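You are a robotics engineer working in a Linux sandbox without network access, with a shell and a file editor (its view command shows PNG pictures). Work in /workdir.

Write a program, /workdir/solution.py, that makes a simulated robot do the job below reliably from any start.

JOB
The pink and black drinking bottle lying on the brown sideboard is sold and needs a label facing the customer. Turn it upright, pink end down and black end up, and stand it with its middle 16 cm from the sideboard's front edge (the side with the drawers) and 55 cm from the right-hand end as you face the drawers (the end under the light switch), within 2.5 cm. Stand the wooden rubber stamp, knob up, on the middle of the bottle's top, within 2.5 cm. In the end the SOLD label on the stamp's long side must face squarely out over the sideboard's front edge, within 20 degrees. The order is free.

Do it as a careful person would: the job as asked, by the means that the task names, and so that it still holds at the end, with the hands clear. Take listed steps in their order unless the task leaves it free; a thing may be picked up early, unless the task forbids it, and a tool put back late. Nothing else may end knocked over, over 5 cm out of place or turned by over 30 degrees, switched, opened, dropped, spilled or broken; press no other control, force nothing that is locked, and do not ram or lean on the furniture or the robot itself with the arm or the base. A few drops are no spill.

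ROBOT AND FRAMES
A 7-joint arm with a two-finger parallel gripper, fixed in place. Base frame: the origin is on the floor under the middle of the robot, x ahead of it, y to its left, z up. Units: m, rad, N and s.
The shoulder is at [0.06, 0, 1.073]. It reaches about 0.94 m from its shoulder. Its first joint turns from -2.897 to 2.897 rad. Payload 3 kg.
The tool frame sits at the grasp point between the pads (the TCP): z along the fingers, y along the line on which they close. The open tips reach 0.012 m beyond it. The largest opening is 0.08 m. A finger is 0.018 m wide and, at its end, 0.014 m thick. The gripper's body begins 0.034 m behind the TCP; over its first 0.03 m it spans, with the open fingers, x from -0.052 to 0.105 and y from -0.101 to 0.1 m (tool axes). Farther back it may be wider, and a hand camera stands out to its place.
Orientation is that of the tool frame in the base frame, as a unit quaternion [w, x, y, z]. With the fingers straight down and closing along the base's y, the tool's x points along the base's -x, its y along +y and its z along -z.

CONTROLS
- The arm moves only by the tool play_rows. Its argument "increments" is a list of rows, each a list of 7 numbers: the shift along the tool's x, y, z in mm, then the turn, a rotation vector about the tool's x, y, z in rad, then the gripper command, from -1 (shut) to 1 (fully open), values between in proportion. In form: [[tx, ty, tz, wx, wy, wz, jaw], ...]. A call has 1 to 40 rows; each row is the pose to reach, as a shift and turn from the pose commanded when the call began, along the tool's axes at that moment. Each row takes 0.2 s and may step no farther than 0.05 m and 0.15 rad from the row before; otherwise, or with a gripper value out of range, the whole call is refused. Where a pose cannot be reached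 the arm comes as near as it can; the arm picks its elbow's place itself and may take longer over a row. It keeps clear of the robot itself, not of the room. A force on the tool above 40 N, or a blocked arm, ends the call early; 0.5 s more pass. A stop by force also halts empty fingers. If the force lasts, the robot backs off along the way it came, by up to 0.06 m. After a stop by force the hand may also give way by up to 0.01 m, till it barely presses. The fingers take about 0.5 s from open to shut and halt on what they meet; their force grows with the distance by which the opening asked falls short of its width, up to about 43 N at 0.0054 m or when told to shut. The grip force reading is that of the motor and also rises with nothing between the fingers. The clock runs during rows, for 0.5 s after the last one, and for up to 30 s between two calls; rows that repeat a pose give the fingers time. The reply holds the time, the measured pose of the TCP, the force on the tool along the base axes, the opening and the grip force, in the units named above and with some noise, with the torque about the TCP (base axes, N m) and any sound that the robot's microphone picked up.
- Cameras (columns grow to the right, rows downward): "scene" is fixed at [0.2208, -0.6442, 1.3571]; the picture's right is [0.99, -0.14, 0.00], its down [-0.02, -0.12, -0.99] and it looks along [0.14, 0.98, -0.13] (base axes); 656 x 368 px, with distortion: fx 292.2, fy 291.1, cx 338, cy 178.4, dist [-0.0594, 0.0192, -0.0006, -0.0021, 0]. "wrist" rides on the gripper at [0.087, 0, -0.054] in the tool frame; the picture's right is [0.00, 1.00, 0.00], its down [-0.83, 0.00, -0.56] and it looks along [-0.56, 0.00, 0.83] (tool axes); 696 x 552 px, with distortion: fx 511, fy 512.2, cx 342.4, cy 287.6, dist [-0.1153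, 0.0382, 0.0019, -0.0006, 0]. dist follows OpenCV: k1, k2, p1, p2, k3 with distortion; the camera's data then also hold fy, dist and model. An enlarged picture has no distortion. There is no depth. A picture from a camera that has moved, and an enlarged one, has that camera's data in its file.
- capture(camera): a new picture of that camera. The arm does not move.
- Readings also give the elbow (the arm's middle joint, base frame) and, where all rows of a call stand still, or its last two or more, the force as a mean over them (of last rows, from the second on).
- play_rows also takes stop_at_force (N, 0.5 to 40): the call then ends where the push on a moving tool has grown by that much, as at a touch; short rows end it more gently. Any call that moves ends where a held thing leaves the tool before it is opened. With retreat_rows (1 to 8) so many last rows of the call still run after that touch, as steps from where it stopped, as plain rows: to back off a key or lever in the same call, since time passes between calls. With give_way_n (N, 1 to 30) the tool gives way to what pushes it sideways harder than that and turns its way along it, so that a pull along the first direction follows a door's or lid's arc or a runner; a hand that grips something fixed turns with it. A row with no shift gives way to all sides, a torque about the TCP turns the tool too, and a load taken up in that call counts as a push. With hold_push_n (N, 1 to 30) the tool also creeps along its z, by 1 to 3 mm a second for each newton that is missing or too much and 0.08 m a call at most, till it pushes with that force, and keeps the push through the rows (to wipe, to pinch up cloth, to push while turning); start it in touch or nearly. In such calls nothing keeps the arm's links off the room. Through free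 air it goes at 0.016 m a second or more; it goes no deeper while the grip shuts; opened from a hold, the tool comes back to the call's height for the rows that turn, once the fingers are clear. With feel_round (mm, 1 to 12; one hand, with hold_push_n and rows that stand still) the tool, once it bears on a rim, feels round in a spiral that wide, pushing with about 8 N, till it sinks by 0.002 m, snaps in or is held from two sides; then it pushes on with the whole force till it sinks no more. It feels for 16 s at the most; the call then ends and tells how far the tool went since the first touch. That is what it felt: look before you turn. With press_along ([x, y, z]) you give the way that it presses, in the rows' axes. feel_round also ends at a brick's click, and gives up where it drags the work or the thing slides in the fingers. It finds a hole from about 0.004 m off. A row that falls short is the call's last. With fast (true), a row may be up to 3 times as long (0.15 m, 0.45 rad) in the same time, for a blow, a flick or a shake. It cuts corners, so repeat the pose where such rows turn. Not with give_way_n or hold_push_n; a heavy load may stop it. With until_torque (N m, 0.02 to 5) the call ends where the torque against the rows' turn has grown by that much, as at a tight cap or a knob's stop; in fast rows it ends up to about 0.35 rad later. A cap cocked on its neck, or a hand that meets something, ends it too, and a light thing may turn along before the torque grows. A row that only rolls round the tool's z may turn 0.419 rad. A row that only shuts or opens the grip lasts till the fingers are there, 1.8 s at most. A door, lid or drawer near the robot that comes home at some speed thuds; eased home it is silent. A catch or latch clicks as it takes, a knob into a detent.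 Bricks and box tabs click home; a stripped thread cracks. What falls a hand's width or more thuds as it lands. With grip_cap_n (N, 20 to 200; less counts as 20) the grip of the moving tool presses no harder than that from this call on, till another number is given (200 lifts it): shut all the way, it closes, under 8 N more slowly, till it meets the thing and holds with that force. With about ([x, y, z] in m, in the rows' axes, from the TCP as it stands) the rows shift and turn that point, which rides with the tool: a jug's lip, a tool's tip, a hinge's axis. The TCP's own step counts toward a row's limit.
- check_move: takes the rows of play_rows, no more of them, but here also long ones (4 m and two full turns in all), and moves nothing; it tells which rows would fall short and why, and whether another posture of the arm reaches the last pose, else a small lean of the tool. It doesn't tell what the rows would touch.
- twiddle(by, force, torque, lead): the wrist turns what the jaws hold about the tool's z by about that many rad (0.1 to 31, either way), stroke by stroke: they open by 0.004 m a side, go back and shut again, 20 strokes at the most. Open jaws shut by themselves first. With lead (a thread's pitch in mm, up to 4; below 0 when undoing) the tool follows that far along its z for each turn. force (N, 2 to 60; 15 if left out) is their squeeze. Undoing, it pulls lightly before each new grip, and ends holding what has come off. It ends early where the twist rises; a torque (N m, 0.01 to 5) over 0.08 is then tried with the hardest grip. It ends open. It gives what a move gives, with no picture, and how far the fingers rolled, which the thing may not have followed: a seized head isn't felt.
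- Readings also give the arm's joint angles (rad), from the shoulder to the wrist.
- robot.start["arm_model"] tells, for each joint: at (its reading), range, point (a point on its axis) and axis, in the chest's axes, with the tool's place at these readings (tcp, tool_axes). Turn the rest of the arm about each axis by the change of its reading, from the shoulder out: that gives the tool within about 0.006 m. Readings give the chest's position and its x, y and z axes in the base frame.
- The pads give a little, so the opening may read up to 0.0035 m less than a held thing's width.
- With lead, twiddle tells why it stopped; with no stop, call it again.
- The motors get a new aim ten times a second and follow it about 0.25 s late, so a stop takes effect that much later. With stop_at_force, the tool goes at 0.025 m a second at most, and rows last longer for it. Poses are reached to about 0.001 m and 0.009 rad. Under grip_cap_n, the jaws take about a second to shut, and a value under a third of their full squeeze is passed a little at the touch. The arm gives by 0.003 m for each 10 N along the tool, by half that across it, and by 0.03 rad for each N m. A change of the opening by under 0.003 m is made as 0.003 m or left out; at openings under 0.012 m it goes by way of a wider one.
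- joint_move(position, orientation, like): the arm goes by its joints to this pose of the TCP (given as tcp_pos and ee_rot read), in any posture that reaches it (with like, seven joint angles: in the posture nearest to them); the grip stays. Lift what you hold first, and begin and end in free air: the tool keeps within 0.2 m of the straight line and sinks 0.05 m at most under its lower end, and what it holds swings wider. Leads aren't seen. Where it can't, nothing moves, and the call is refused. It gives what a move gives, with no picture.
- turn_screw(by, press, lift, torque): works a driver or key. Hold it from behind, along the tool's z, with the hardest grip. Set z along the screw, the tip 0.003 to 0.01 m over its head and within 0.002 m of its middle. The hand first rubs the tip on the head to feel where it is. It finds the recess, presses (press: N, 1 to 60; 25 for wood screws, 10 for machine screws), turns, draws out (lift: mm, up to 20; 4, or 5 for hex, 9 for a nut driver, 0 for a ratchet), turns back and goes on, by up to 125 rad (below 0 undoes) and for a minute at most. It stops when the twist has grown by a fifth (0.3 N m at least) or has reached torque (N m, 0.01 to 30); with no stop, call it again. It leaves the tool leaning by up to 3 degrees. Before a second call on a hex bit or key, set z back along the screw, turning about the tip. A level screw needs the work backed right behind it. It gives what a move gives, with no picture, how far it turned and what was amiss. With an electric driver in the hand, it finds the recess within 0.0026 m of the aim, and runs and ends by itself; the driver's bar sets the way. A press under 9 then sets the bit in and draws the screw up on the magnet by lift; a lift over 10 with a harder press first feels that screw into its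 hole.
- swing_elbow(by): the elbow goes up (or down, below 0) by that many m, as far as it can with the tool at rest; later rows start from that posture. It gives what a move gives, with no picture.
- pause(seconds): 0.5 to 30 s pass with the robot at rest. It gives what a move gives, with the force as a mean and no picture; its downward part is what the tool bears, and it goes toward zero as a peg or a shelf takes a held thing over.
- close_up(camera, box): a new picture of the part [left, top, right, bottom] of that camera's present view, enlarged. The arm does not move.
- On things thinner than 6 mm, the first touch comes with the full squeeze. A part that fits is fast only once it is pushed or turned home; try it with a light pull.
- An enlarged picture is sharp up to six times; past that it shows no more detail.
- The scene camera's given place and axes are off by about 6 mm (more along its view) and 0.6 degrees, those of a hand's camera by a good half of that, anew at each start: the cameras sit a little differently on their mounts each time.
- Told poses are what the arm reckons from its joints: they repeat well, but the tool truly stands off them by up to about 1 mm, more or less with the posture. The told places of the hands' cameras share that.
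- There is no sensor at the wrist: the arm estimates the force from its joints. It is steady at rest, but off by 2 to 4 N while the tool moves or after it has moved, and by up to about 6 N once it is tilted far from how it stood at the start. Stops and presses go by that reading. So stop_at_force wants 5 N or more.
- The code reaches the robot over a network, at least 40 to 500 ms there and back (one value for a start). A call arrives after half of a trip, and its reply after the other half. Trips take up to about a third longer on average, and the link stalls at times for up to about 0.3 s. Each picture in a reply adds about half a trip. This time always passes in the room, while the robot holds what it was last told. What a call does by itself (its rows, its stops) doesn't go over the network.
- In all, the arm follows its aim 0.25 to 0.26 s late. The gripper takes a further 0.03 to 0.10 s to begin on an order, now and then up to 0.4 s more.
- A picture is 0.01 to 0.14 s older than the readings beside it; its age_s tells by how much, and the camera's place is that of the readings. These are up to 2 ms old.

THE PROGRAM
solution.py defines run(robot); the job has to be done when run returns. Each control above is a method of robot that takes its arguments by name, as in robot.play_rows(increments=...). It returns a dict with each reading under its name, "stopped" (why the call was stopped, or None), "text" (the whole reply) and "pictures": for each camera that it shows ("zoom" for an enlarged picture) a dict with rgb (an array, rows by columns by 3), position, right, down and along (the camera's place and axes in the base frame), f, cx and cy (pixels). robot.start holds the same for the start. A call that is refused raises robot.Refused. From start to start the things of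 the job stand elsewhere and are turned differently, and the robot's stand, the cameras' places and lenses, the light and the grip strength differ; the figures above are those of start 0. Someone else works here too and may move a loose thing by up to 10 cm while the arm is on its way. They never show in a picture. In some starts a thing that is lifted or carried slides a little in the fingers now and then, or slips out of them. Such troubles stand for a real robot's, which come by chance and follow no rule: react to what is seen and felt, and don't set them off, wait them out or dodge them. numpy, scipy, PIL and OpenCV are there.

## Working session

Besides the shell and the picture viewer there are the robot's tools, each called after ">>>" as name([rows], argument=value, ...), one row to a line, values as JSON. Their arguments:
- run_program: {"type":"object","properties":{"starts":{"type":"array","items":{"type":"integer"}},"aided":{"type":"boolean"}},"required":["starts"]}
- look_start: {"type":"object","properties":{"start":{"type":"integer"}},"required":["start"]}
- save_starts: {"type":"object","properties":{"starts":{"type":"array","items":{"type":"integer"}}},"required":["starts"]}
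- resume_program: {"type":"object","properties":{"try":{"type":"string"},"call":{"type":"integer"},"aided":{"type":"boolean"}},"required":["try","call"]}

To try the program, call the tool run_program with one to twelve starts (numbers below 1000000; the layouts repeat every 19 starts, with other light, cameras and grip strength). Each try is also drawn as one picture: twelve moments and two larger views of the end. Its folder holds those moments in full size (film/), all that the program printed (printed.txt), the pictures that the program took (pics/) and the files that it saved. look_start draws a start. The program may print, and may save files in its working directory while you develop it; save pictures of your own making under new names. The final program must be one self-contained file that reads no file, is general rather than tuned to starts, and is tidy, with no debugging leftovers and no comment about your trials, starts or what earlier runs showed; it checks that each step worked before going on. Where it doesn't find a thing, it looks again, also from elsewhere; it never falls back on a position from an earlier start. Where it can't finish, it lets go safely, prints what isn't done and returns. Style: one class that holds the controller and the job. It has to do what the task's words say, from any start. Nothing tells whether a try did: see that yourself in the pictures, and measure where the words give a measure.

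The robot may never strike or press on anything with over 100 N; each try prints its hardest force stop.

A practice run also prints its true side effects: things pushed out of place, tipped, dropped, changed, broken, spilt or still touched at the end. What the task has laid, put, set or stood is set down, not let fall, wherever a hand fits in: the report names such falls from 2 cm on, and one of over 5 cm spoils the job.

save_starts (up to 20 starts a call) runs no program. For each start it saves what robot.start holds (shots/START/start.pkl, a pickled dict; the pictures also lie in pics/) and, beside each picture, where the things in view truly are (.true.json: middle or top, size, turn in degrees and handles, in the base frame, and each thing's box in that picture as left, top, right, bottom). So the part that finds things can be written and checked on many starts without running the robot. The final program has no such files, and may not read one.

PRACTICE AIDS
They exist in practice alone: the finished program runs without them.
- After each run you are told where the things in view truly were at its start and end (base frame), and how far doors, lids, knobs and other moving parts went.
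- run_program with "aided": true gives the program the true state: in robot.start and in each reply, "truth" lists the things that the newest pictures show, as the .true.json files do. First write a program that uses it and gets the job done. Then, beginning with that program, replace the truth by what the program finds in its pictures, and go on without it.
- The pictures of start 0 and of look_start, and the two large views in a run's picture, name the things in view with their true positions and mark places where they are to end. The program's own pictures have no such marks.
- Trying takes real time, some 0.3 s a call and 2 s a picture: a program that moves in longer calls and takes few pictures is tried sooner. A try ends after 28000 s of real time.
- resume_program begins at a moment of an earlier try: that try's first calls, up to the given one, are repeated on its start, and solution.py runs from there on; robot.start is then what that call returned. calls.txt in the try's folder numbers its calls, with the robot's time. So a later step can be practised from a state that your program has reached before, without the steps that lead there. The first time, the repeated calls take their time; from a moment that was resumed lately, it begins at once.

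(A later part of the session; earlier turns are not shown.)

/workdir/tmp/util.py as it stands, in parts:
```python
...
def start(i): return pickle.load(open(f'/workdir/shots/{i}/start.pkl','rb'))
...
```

View /workdir/tmp/a.png

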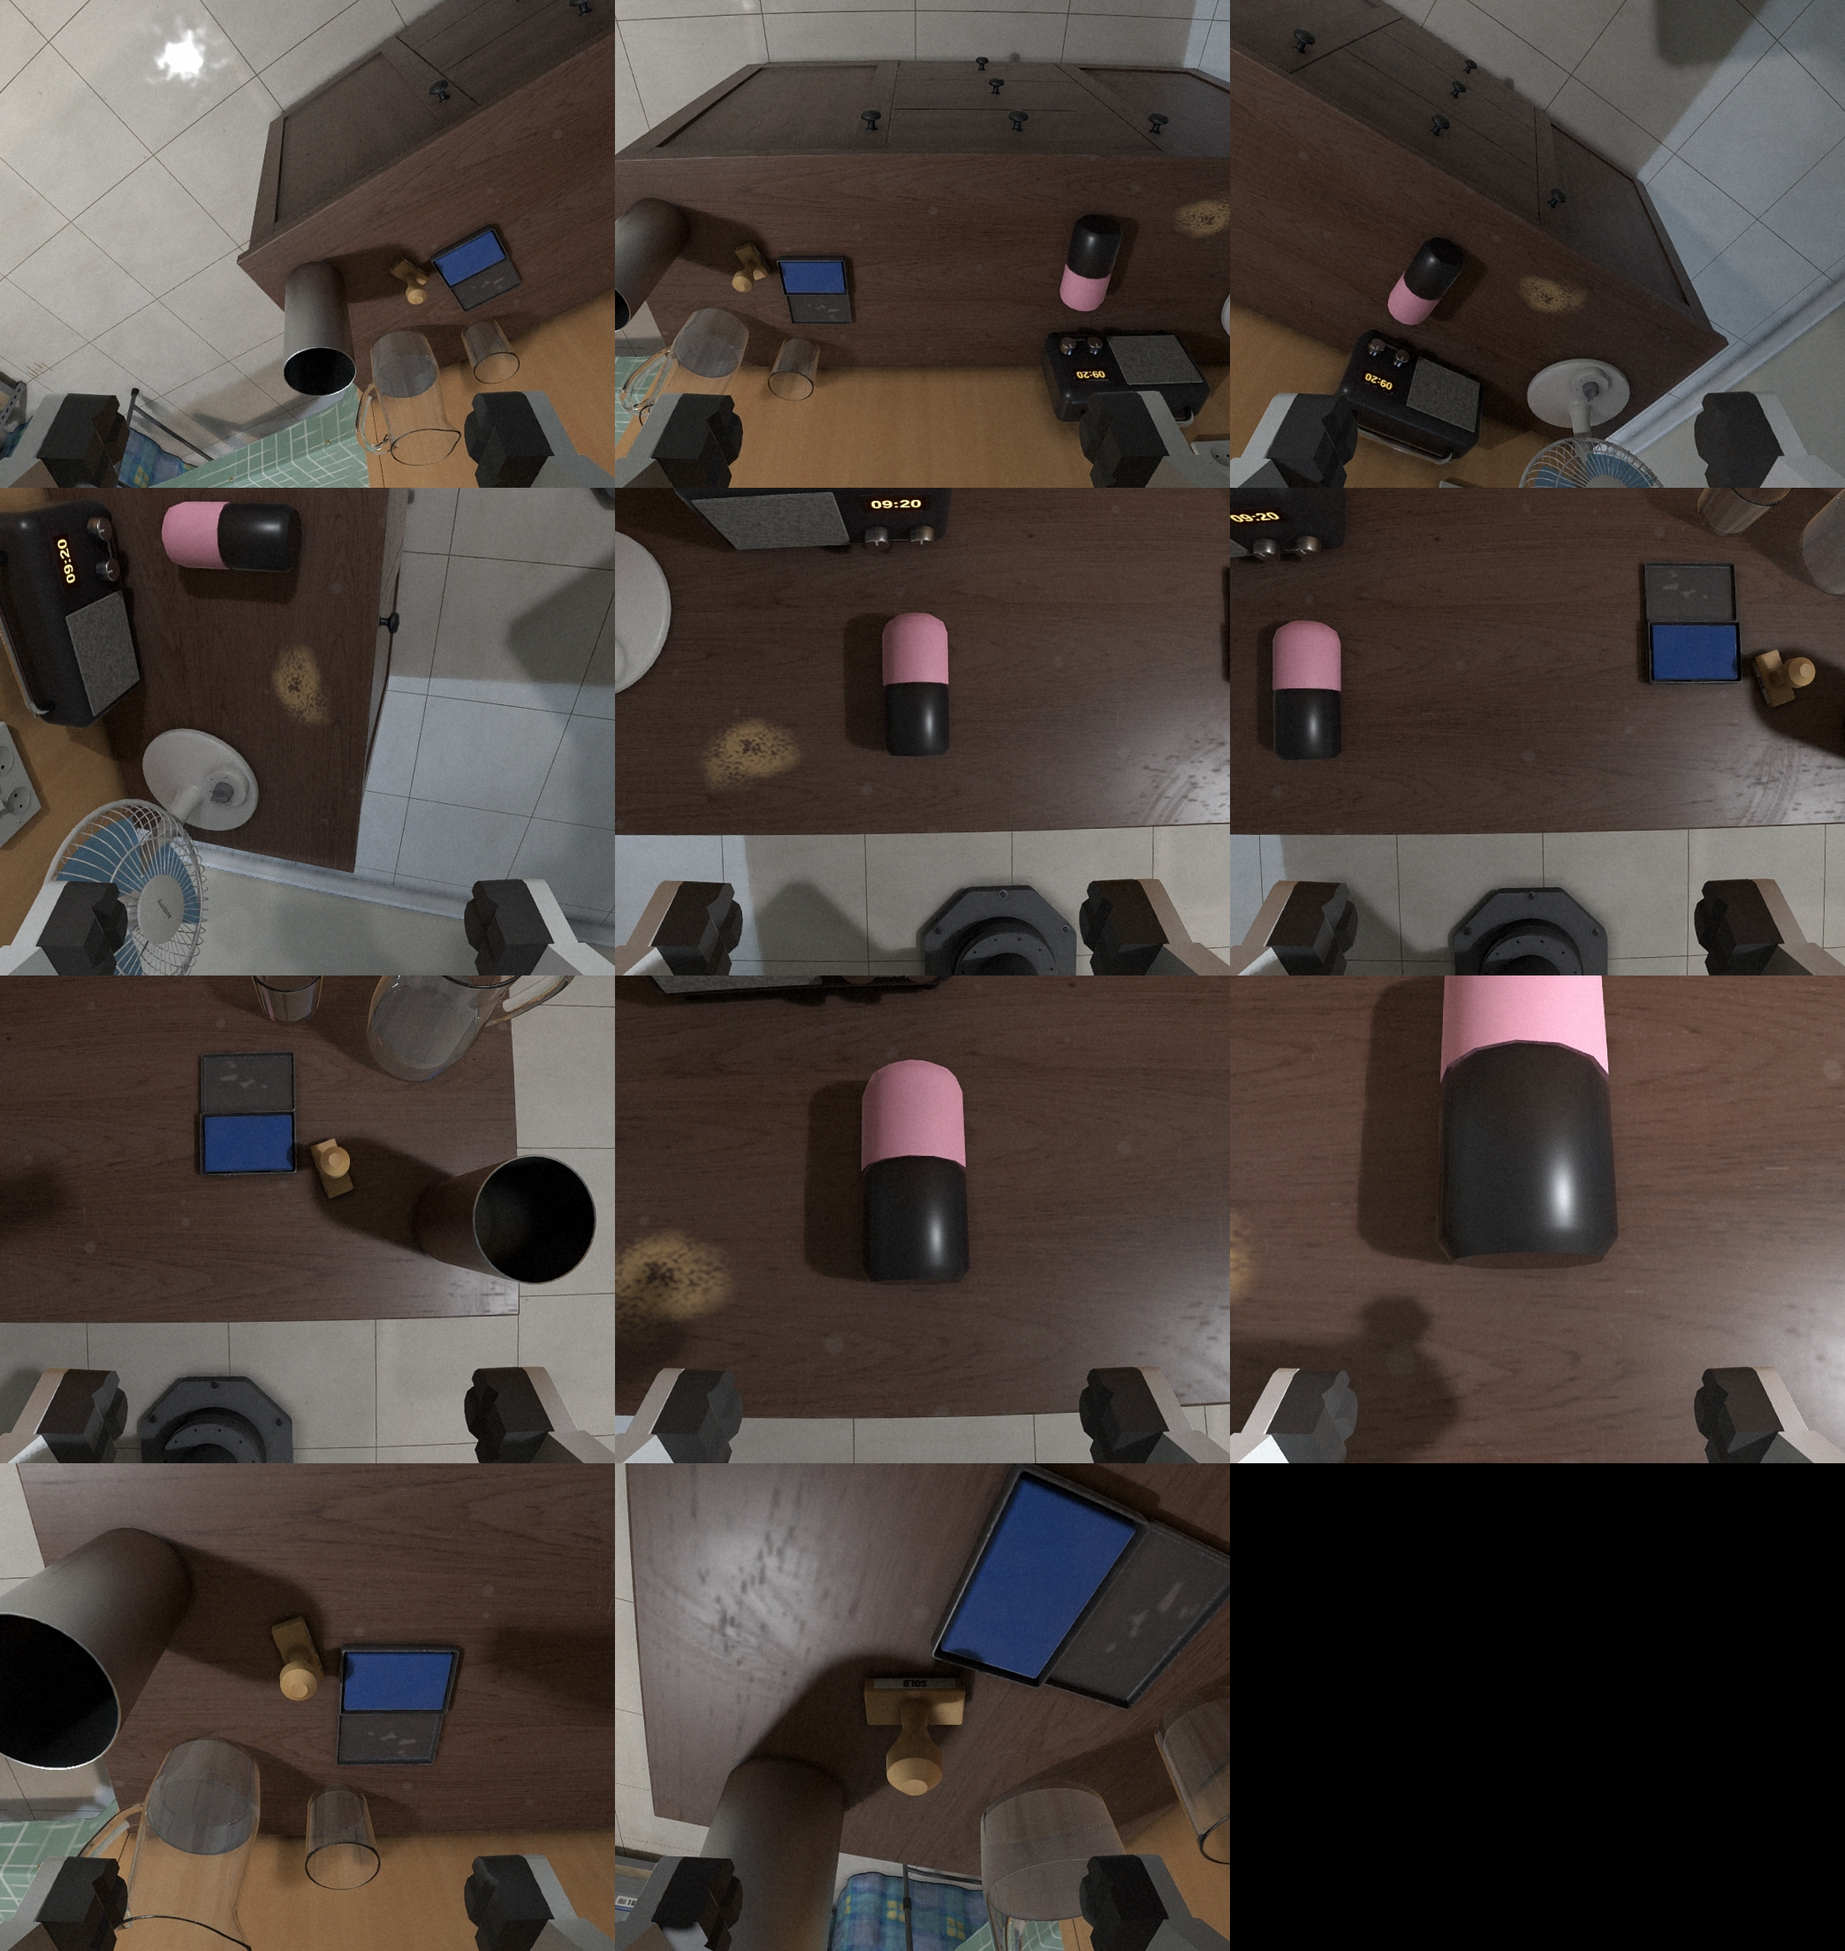

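```bash
cd /workdir && python3 -c "
import pickle,cv2,numpy as np
S=pickle.load(open('runs/003_start0/shots.pkl','rb'))
g=lambda i:S[i]['pictures']['wrist']['rgb'][:,:,::-1]
a=cv2.resize(g(4)[120:320,260:420],None,fx=4,fy=4,interpolation=cv2.INTER_CUBIC)
b=cv2.resize(g(5)[130:330,10:170],None,fx=4,fy=4,interpolation=cv2.INTER_CUBIC)
z=cv2.imread('runs/003_start0/pics/031_zoom.png'); print(z.shape)
z=cv2.resize(z,(int(z.shape[1]*800/z.shape[0]),800))
im=np.hstack([a,b,z])
cv2.imwrite('tmp/a.png',(255*(im/255.)**0.6).astype(np.uint8))
"; cat runs/003_start0/pics/031_zoom.json
cat > solution.py <<'E'
import numpy as np, pickle
from scipy.spatial.transform import Rotation as Rot
Z=np.array([0,0,1.])
def orient(az,tilt,roll):
    h=np.array([np.cos(az),np.sin(az),0]); z=np.sin(tilt)*h-np.cos(tilt)*Z; x=-np.cos(tilt)*h-np.sin(tilt)*Z
    return np.c_[x,np.cross(z,x),z]@Rot.from_rotvec([0,0,roll]).as_matrix()
class J:
    def __init__(s,r):
        s.r=r; s.last=r.start; s.sync(); s.jaw=1; s.shots=[]; s.T={}
    def meas(s):
        w,x,y,z=s.last['ee_rot']; return np.array(s.last['tcp_pos']),Rot.from_quat([x,y,z,w]).as_matrix()
    def sync(s): s.p,s.R=s.meas()
    def go(s,p,R,step=0.04,turn=0.12,tag='',**kw):
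        rv=Rot.from_matrix(s.R.T@R).as_rotvec(); d=s.R.T@(p-s.p)
        n=int(max(1,np.ceil(np.linalg.norm(d)/step),np.ceil(np.linalg.norm(rv)/turn)))
        rows=[[*(d*1000*k/n),*(rv*k/n),s.jaw] for k in range(1,n+1)]
        rows=[[float(v) for v in r] for r in rows]
        s.last=s.r.play_rows(increments=rows,**kw)
        s.p,s.R=np.array(p,float),R
        mp,mR=s.meas()
        s.T.update({t['name']:t for t in s.last['truth']})
        o=[(np.round(mR.T@(np.array(s.T[k]['centre'])-mp)*1000).tolist(),s.T[k]['tilt'],s.T[k]['yaw']) for k in ('child flask','rubber stamp') if k in s.T and np.linalg.norm(s.T[k]['centre']-mp)<0.12]
        print(tag,'err',np.round((mp-p)*1000),s.last['stopped'],np.round(s.last['joint angles'],2).tolist(),s.last['force'],s.last['grip_width'],s.last['grip_force'],o)
        if s.last['stopped']: print(s.last['text']); s.sync()
    def grip(s,j,**kw):
        s.jaw=j; s.go(s.p,s.R,tag='grip',**kw)
    def shot(s):
        o=s.r.capture(camera='wrist'); s.shots.append((o,s.last)); s.T.update({t['name']:t for t in o['truth']}); return o
def run(robot):
    j=J(robot); j.T={t['name']:t for t in robot.start['truth']}; T=j.T
    d=np.radians
    V=np.array([1,1,0])/2**.5; U=np.array([1,-1,0])/2**.5
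    for az in (45,):
        j.go(np.array([0.06+0.36*np.cos(d(az)),0.36*np.sin(d(az)),1.35]),orient(d(az),0,0)); o=j.shot()
    goal=np.array(T['sideboard top']['top'])+0.11*U-0.056*V
    b=np.array(T['child flask']['centre'])
    j.go(b-0.2*V+0.35*Z,orient(d(45),d(15),d(-90)))
    R=orient(d(45),d(45),d(180))
    j.go(b-0.15*V+0.15*Z,orient(d(45),d(45),d(-179)));j.shot()
    b=np.array(T['child flask']['centre'])
    g=b-(0.075-0.026)*V-0.006*R[:,2]
    j.go(g-0.06*R[:,2],R,tag='pre');j.shot()
    j.go(g,R,step=0.01,stop_at_force=10,tag='in');j.shot()
    j.grip(-1);j.shot()
    j.go(g+0.03*Z,R,step=0.01,tag='lift')
    j.go(g+0.13*Z,R,step=0.02,tag='lift');j.shot()
    R2=orient(d(45),d(45),0)
    pl=goal+(0.15-0.026)*Z-0.006*R2[:,2]
    j.go((g+pl)/2+0.09*Z,orient(d(45),d(45),d(-90)),tag='roll')
    j.go(pl+0.03*Z,R2,tag='roll');j.shot()
    j.go(pl-0.01*Z,R2,step=0.003,stop_at_force=6,tag='down');j.shot()
    j.grip(1)
    j.go(j.p-0.08*R2[:,2],R2,step=0.02,tag='out');j.shot()
    j.go(j.p+0.1*Z,orient(d(45),0,0));j.shot()
    pickle.dump(j.shots,open('shots.pkl','wb'))
E
```

```text
(549, 696, 3)
{"position": [0.5587, 0.3862, 1.027], "right": [0.4254, 0.905, -0.0028], "down": [0.6513, -0.304, 0.6953], "along": [0.6284, -0.2976, -0.7188], "f": 1263.7, "cx": 341.1, "cy": 269.0, "age_s": 0.112}
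```

View /workdir/tmp/a.png

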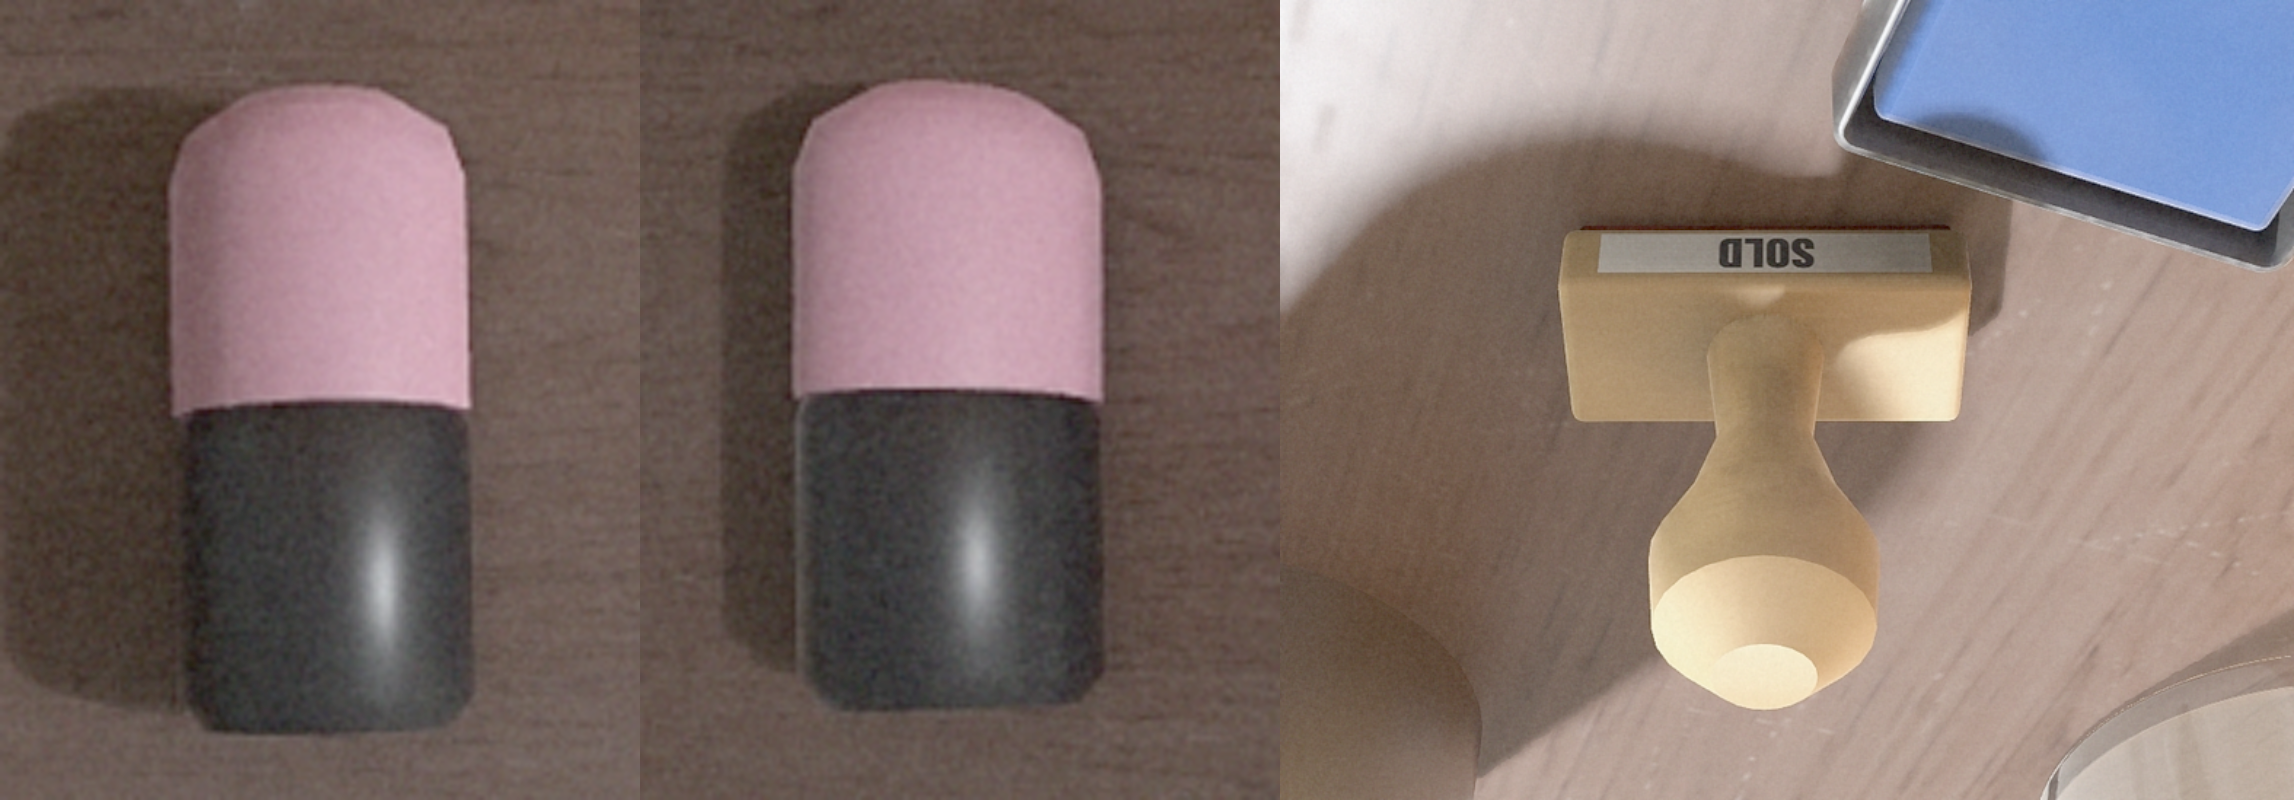

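>>> run_program(starts=[0], aided=true)

```text
start 0: the program ran to its end; ended at 43 s after 24 calls; force stops 0; side effects: none; picture: runs/004_start0/film.png
truly, at the start (base frame, m): child flask middle [0.35, 0.675, 0.836], turned 135.0 degrees; sideboard top top [0.457, 0.641, 0.8], turned -45.0 degrees; rubber stamp middle [0.734, 0.303, 0.839], turned -115.0 degrees; tall stick tin middle [0.792, 0.156, 0.895], turned 135.0 degrees
truly, at the end (base frame, m): child flask middle [0.497, 0.522, 0.875], turned 36.0 degrees; sideboard top top [0.457, 0.641, 0.8], turned -45.0 degrees; rubber stamp middle [0.734, 0.303, 0.839], turned -115.0 degrees; radio tuning knob middle [0.466, 0.779, 0.856], turned to 0.0 degrees (shut 0.0, open 270.0); ink pad middle [0.714, 0.417, 0.808], turned -45.0 degrees; radio volume knob middle [0.433, 0.812, 0.856], turned to 0.0 degrees (shut 0.0, open 270.0)
truly, parts that move: radio tuning knob turns from 0 (shut) to 270 (open) degrees: 0 at the start, 0 to 0 on the way, 0 at the end; radio volume knob turns from 0 (shut) to 270 (open) degrees: 0 at the start, 0 to 0 on the way, 0 at the end; top sideboard drawer slides from 0 (shut) to 328 (open) mm: 0 at the start, 0 to 0 on the way, 0 at the end; rechargeable desk fan speed dial turns from 0 (shut) to 120 (open) degrees: 0 at the start, 0 to 0 on the way, 0 at the end; rechargeable desk fan vanes turns from 0 (shut) to 180 (open) degrees: 0 at the start, 0 to 0 on the way, 0 at the end
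 err [-0.  1. -0.] None [0.4, -0.53, 0.25, 1.85, 0.12, 1.82, -0.14] [0.8, -0.8, -1.9] 0.08 0.1 []
 err [-1.  0. -0.] None [0.77, -0.19, 0.53, 2.03, -0.04, 1.05, -1.04] [-0.9, -0.5, 0.0] 0.08 0.0 []
 err [ 0. -0. -0.] None [0.72, 0.15, 0.52, 2.26, -1.58, 0.37, -1.27] [0.6, -0.3, 0.8] 0.08 0.0 []
pre err [-0.  1.  1.] None [0.76, 0.51, 0.47, 2.04, -1.92, 0.46, -1.07] [-1.3, -0.5, -1.4] 0.08 0.0 [([34.0, 1.0, 101.0], 90, 135.0)]
in err [-0. -0.  0.] None [0.78, 0.69, 0.43, 1.87, -1.98, 0.47, -1.08] [-0.8, -0.1, -1.5] 0.08 0.1 [([35.0, -0.0, 41.0], 90, 135.0)]
grip err [-0. -0.  0.] None [0.78, 0.69, 0.43, 1.87, -1.98, 0.47, -1.08] [-1.0, -0.1, -1.5] 0.071 42.4 [([35.0, -0.0, 41.0], 90, 135.0)]
lift err [ 0. -0.  0.] None [0.77, 0.62, 0.44, 1.9, -1.89, 0.44, -1.15] [0.1, -0.3, -2.8] 0.071 42.2 [([34.0, -0.0, 42.0], 90, 137.0)]
lift err [ 0. -0.  0.] None [0.71, 0.42, 0.49, 1.97, -1.57, 0.4, -1.44] [0.0, -0.2, -4.1] 0.071 42.3 [([34.0, -0.0, 42.0], 90, 136.0)]
roll err [ 1. -1.  0.] None [0.56, 0.39, 0.42, 2.0, -1.63, 0.23, 0.07] [0.0, 0.9, -1.7] 0.071 43.1 [([36.0, -0.0, 41.0], 60, 94.0)]
roll err [0. 0. 0.] None [0.35, 0.46, 0.44, 1.95, -1.77, 0.11, 1.61] [-1.2, 1.1, -2.0] 0.071 43.0 [([36.0, -1.0, 41.0], 1, 36.0)]
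down err [ 1. -0. 11.] stopped in row 12: the force on the tool changed by as much as was asked; the commanded pose now lies on the row's line, as far along as the tool got [0.35, 0.52, 0.46, 1.92, -1.93, 0.14, 1.75] [0.1, 2.1, 0.8] 0.071 43.3 [([35.0, -1.0, 42.0], 1, 36.0)]
time: 35.5
tcp_pos: [0.493, 0.5203, 0.9295]
ee_rot: [0.353, -0.355, 0.853, 0.146]
force: [0.1, 2.1, 0.8]
torque: [-0.04, 0.0, -0.14]
grip_width: 0.071
grip_force: 43.3
joint angles: [0.346, 0.525, 0.456, 1.92, -1.932, 0.14, 1.747]
elbow: [0.2568, 0.1099, 1.309]
joints allow a turn about the tool's z of: [0.349, -6.283]
chest position: [0.0003, -0.0001, 1.073]
chest axes: [[1.0, 0.0, 0.0], [0.0, 1.0, 0.0], [0.0, 0.0, 1.0]]
stopped in row 12: the force on the tool changed by as much as was asked; the commanded pose now lies on the row's line, as far along as the tool got
grip err [-0.  0. -0.] None [0.35, 0.52, 0.46, 1.92, -1.94, 0.14, 1.75] [-0.3, 1.8, -0.1] 0.08 0.0 [([36.0, -2.0, 41.0], 0, 36.0)]
out err [ 0.  0. -0.] None [0.3, 0.26, 0.46, 2.13, -1.83, 0.06, 1.72] [0.4, 3.5, -1.2] 0.08 0.1 []
 err [-1.  0. -0.] None [0.02, 0.34, 0.98, 1.75, -0.3, 1.21, 0.3] [-0.3, -0.5, -0.8] 0.08 0.0 []
```

```bash
cd /workdir && cat > tmp/sheet.py <<'E'
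import sys,glob,cv2,numpy as np
def sheet(ims,out,cols=4,w=464,labels=None):
    h=int(w*552/696); r=[]
    for i,im in enumerate(ims):
        s=min(w/im.shape[1],h/im.shape[0]); t=cv2.resize(im,None,fx=s,fy=s,interpolation=cv2.INTER_AREA)[:h,:w]
        c=np.zeros((h,w,3),np.uint8); c[:t.shape[0],:t.shape[1]]=t
        if labels: cv2.putText(c,str(labels[i]),(5,20),0,0.6,(0,255,255),2)
        r.append(c)
    while len(r)%cols: r.append(r[0]*0)
    cv2.imwrite(out,np.vstack([np.hstack(r[j:j+cols]) for j in range(0,len(r),cols)]))
if __name__=='__main__':
    f=sorted(glob.glob(sys.argv[1]+'/pics/*.png'))
    a=int(sys.argv[2]) if len(sys.argv)>2 else 0; b=int(sys.argv[3]) if len(sys.argv)>3 else 999
    f=f[a:b]
    sheet([cv2.imread(x) for x in f],'/workdir/tmp/a.png',cols=4 if len(f)<=12 else 6,w=400 if len(f)<=12 else 270,labels=[x.split('/')[-1][:5] for x in f])
E
python3 tmp/sheet.py runs/004_start0 3
```

```text
(no output)
```

View /workdir/tmp/a.png

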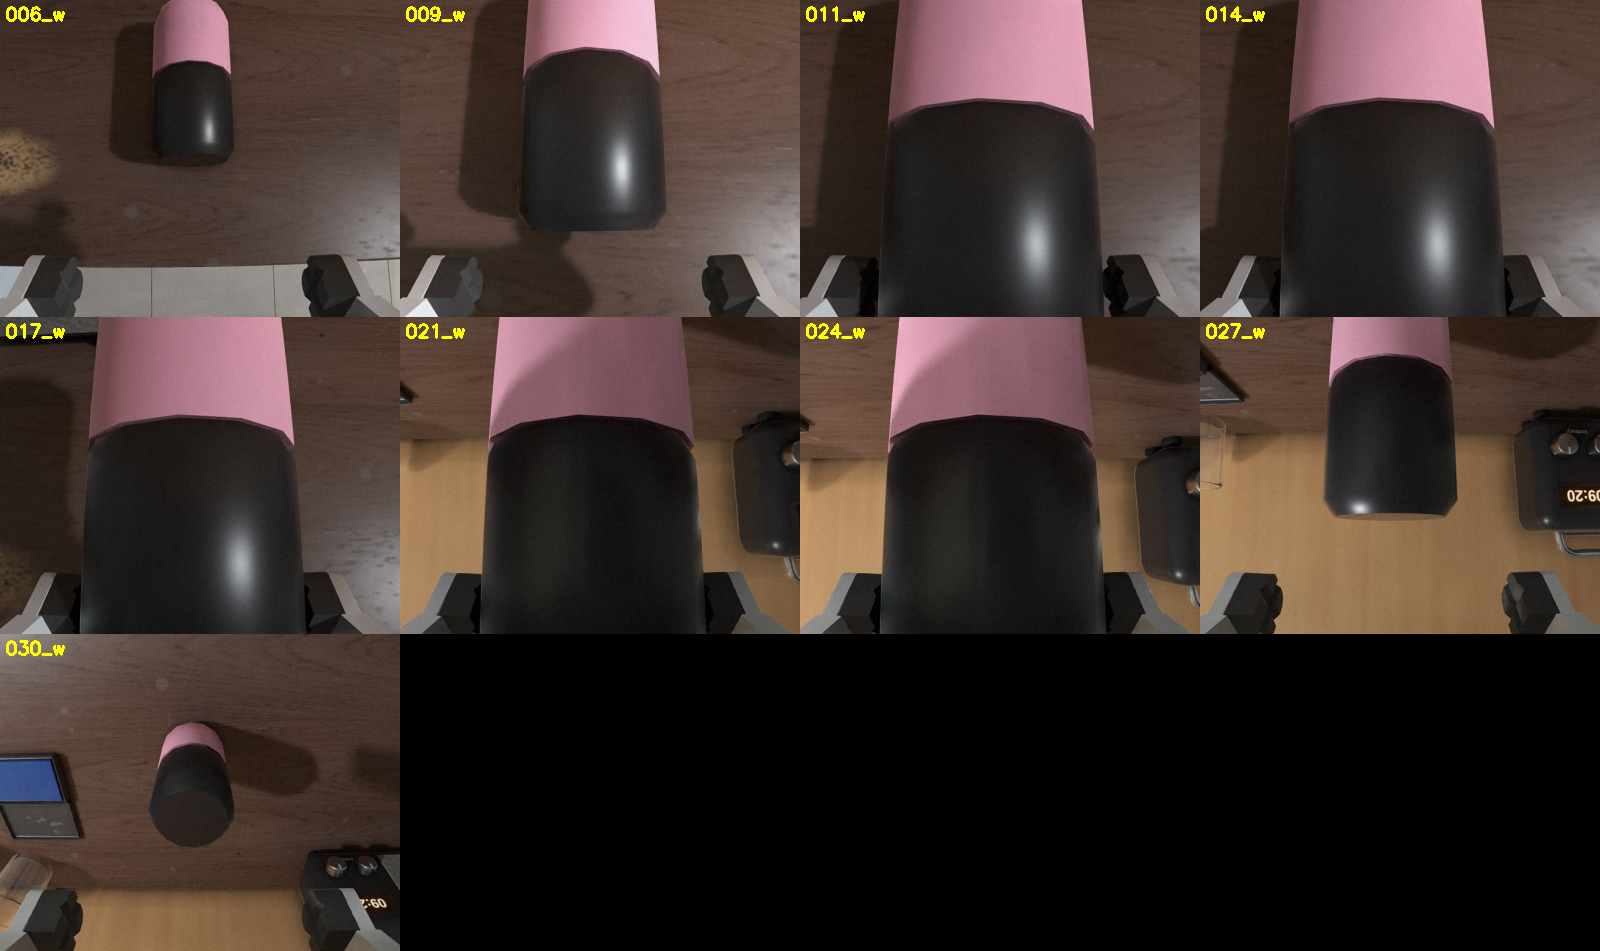

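View /workdir/runs/004_start0/film.png

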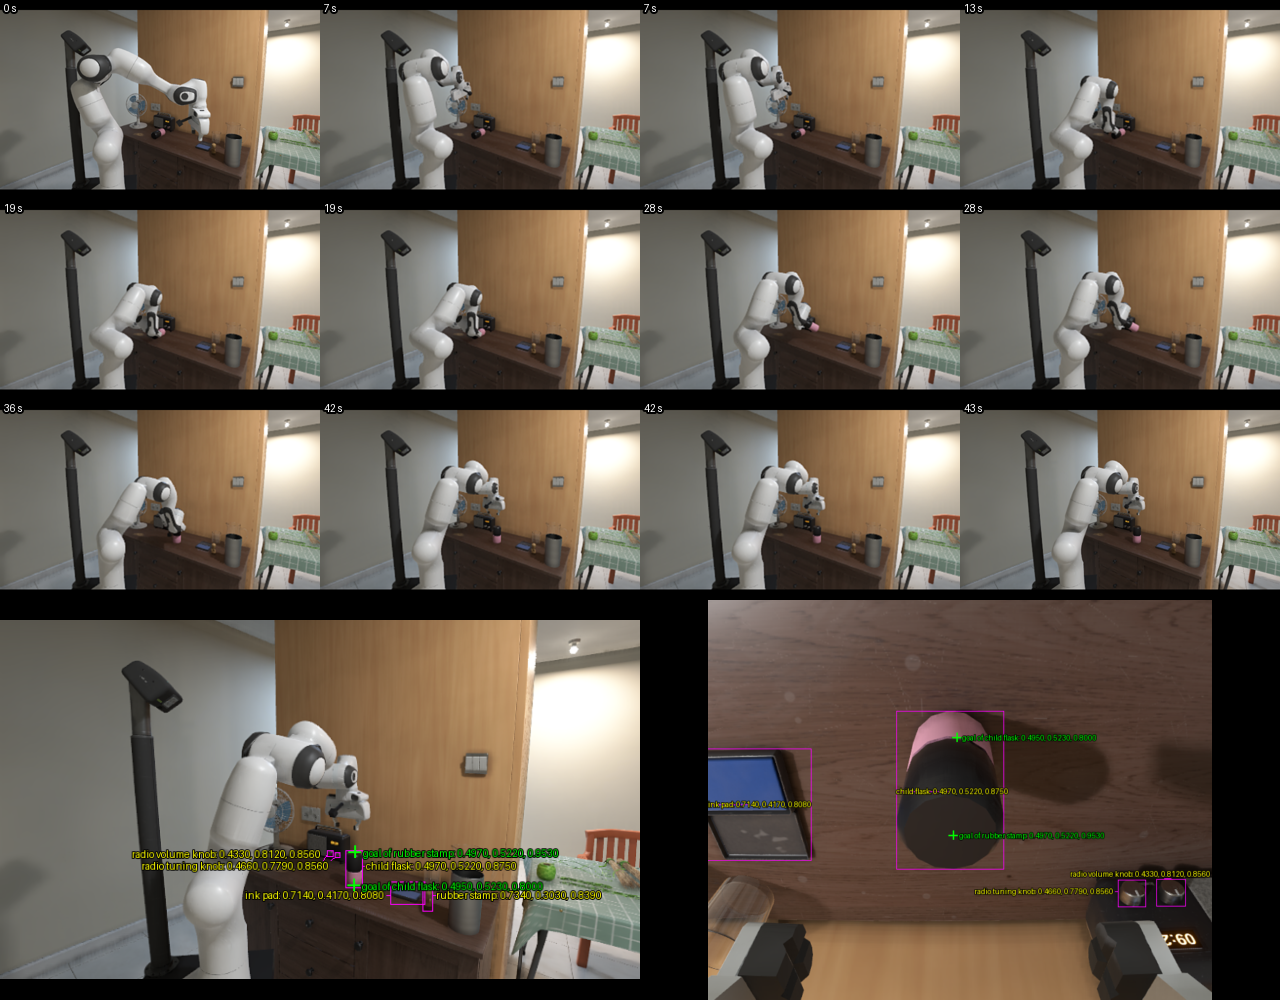

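```bash
cd /workdir && python3 - <<'E'
s=open('solution.py').read()
s=s[:s.index('def run')]
s=s.replace("""        print(tag,'err',np.round((mp-p)*1000),s.last['stopped'],np.round(s.last['joint angles'],2).tolist(),s.last['force'],s.last['grip_width'],s.last['grip_force'],o)
        if s.last['stopped']: print(s.last['text']); s.sync()""","""        for k in ('child flask','rubber stamp'):
            if k in s.T:
                c=np.array(s.T[k]['centre']); 
                if k in s.prev and np.linalg.norm(c-s.prev[k])>0.004 and np.linalg.norm(c-mp)>0.07: print('MOVED',k,tag,s.prev[k],c,s.T[k]['yaw'],s.T[k]['tilt'],'tcp',mp)
                s.prev[k]=c
        if tag or np.linalg.norm(mp-p)>0.004: print(tag,'err',np.round(np.linalg.norm(mp-p)*1000),(s.last['stopped'] or '')[:90],np.round(s.last['joint angles'],1).tolist(),s.last['force'][2],s.last['grip_width'],o)
        if s.last['stopped']: s.sync()""").replace("s.T={}","s.T={}; s.prev={}")
s=s.replace("def shot(s):","def shot(s,tag=''):").replace("s.shots.append((o,s.last))","s.shots.append((tag,o,s.last))")
s+='''
def run(robot):
    j=J(robot)
    try: job(j,robot)
    finally: pickle.dump(j.shots,open('shots.pkl','wb'))
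def job(j,robot):
    j.T={t['name']:t for t in robot.start['truth']}; T=j.T
    d=np.radians
    V=np.array([1,1,0])/2**.5; U=np.array([1,-1,0])/2**.5
    az0=np.degrees(np.arctan2(j.p[1],j.p[0]-0.06))
    azs=[(5,1.35),(25,1.45),(45,1.35),(65,1.45),(85,1.35)]
    if az0>45: azs=azs[::-1]
    for az,z in azs:
        j.go(np.array([0.06+0.38*np.cos(d(az)),0.38*np.sin(d(az)),z]),orient(d(az),0,0)); o=j.shot('survey')
    o=np.array(T['sideboard top']['top'])+0.655*U-0.219*V
    goal=o-0.55*U+0.16*V
    j.go(o-0.6*U+0.45*Z-0.05*V,orient(d(50),d(17),d(-90)))
    for u,v in ((-0.80,0.05),(-0.62,0.12),(-0.44,0.05),(-0.28,0.12),(-0.12,0.05)):
        R=orient(d(45 if u<-0.5 else 20),d(34),d(-179))
        j.go(o+u*U+(v+0.03)*V+0.56*Z-R@[0.087,0,-0.054],R); j.shot('over')
    b=np.array(T['child flask']['centre'])
    R=orient(d(45),d(45),d(180))
    j.go(b-0.10*V+0.2*Z,orient(d(45),d(45),d(-179)));j.shot('bottle')
    for k in range(3):
        b=np.array(T['child flask']['centre'])
        g=b-(0.075-0.026)*V-0.006*R[:,2]
        j.go(g-0.05*V+0.09*Z,R,tag='pre');j.shot('pre')
        if np.linalg.norm(b-T['child flask']['centre'])<0.002: break
    j.go(g-0.06*R[:,2],R);j.shot('pre2')
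    j.go(g,R,step=0.01,stop_at_force=10,tag='in')
    j.grip(-1);j.shot('held0')
    j.go(g+0.03*Z,R,step=0.01,tag='lift')
    j.go(g+0.11*Z,R,step=0.02,tag='lift')
    R2=orient(d(45),d(45),0)
    pl=goal+(0.15-0.026)*Z-0.006*R2[:,2]
    j.go((g+pl)/2+0.08*Z,orient(d(45),d(45),d(-90)),tag='roll')
    j.go(pl+0.03*Z,R2,tag='roll');j.shot('held1')
    if j.last['grip_width']<0.06: j.grip(1); j.go(j.p+0.15*Z,j.R); j.shot('lost'); return
    j.go(pl-0.01*Z,R2,step=0.003,stop_at_force=6,tag='down')
    j.grip(1)
    j.go(j.p-0.08*R2[:,2],R2,step=0.02,tag='out');j.shot('stood')
    j.go(j.p+0.15*Z,orient(d(45),0,0));j.shot('stood2')
    st=np.array(T['rubber stamp']['centre'])
    for az,tl in ((45,0),(-25,5)):
        R=orient(d(az),d(tl),0); look=R@[-0.56,0,0.83]
        j.go(st-0.38*look-R@[0.087,0,-0.054],R); j.shot('stamp')
        j.shots.append(('zoom',robot.close_up(camera='wrist',box=[230,200,460,380]),j.last))
    st=np.array(T['rubber stamp']['handles'][0])
    tin=np.array(T['tall stick tin']['centre'])
    t=tin-st if np.linalg.norm((tin-st)[:2])<np.linalg.norm((goal-st)[:2])+0.05 else goal-st
    az=np.arctan2(t[1],t[0]); az=(az+d(90))%(2*np.pi)-d(90)
    near=np.linalg.norm(t[:2])<0.17
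    R=orient(az,d(15),0) if near else orient(d(0),d(10),0)
    j.go(st+0.2*Z,orient((az+d(-25))/2 if near else 0,0,0))
    j.go(st+0.2*Z,R)
    j.go(st-0.07*R[:,2],R,tag='spre');j.shot('spre')
    st=np.array(T['rubber stamp']['handles'][0])
    j.go(st-0.07*R[:,2],R)
    j.go(st,R,step=0.01,stop_at_force=10,tag='sin')
    j.grip(-1);j.shot('sheld0')
    j.go(st+0.21*Z,R,step=0.02,tag='slift')
    R2=Rot.from_rotvec(d(70)*Z).as_matrix()@R
    top=np.array(T['child flask']['centre'])+0.075*Z
    j.go(top+0.12*Z,R2,tag='sover')
    j.go(top+0.08*Z,R2,tag='sover');j.shot('sheld1')
    j.go(top+0.05*Z,R2,step=0.003,stop_at_force=6,tag='sdown')
    j.grip(1)
    j.go(j.p-0.08*R2[:,2],R2,step=0.02,tag='out');j.shot('end')
    j.go(j.p+0.1*Z,R2)
    R=orient(d(45),d(20),0); look=R@[-0.56,0,0.83]
    if not near: j.go(top-0.3*look-R@[0.087,0,-0.054],R); j.shot('end2')
'''
open('solution.py','w').write(s)
E
```

```text
(no output)
```

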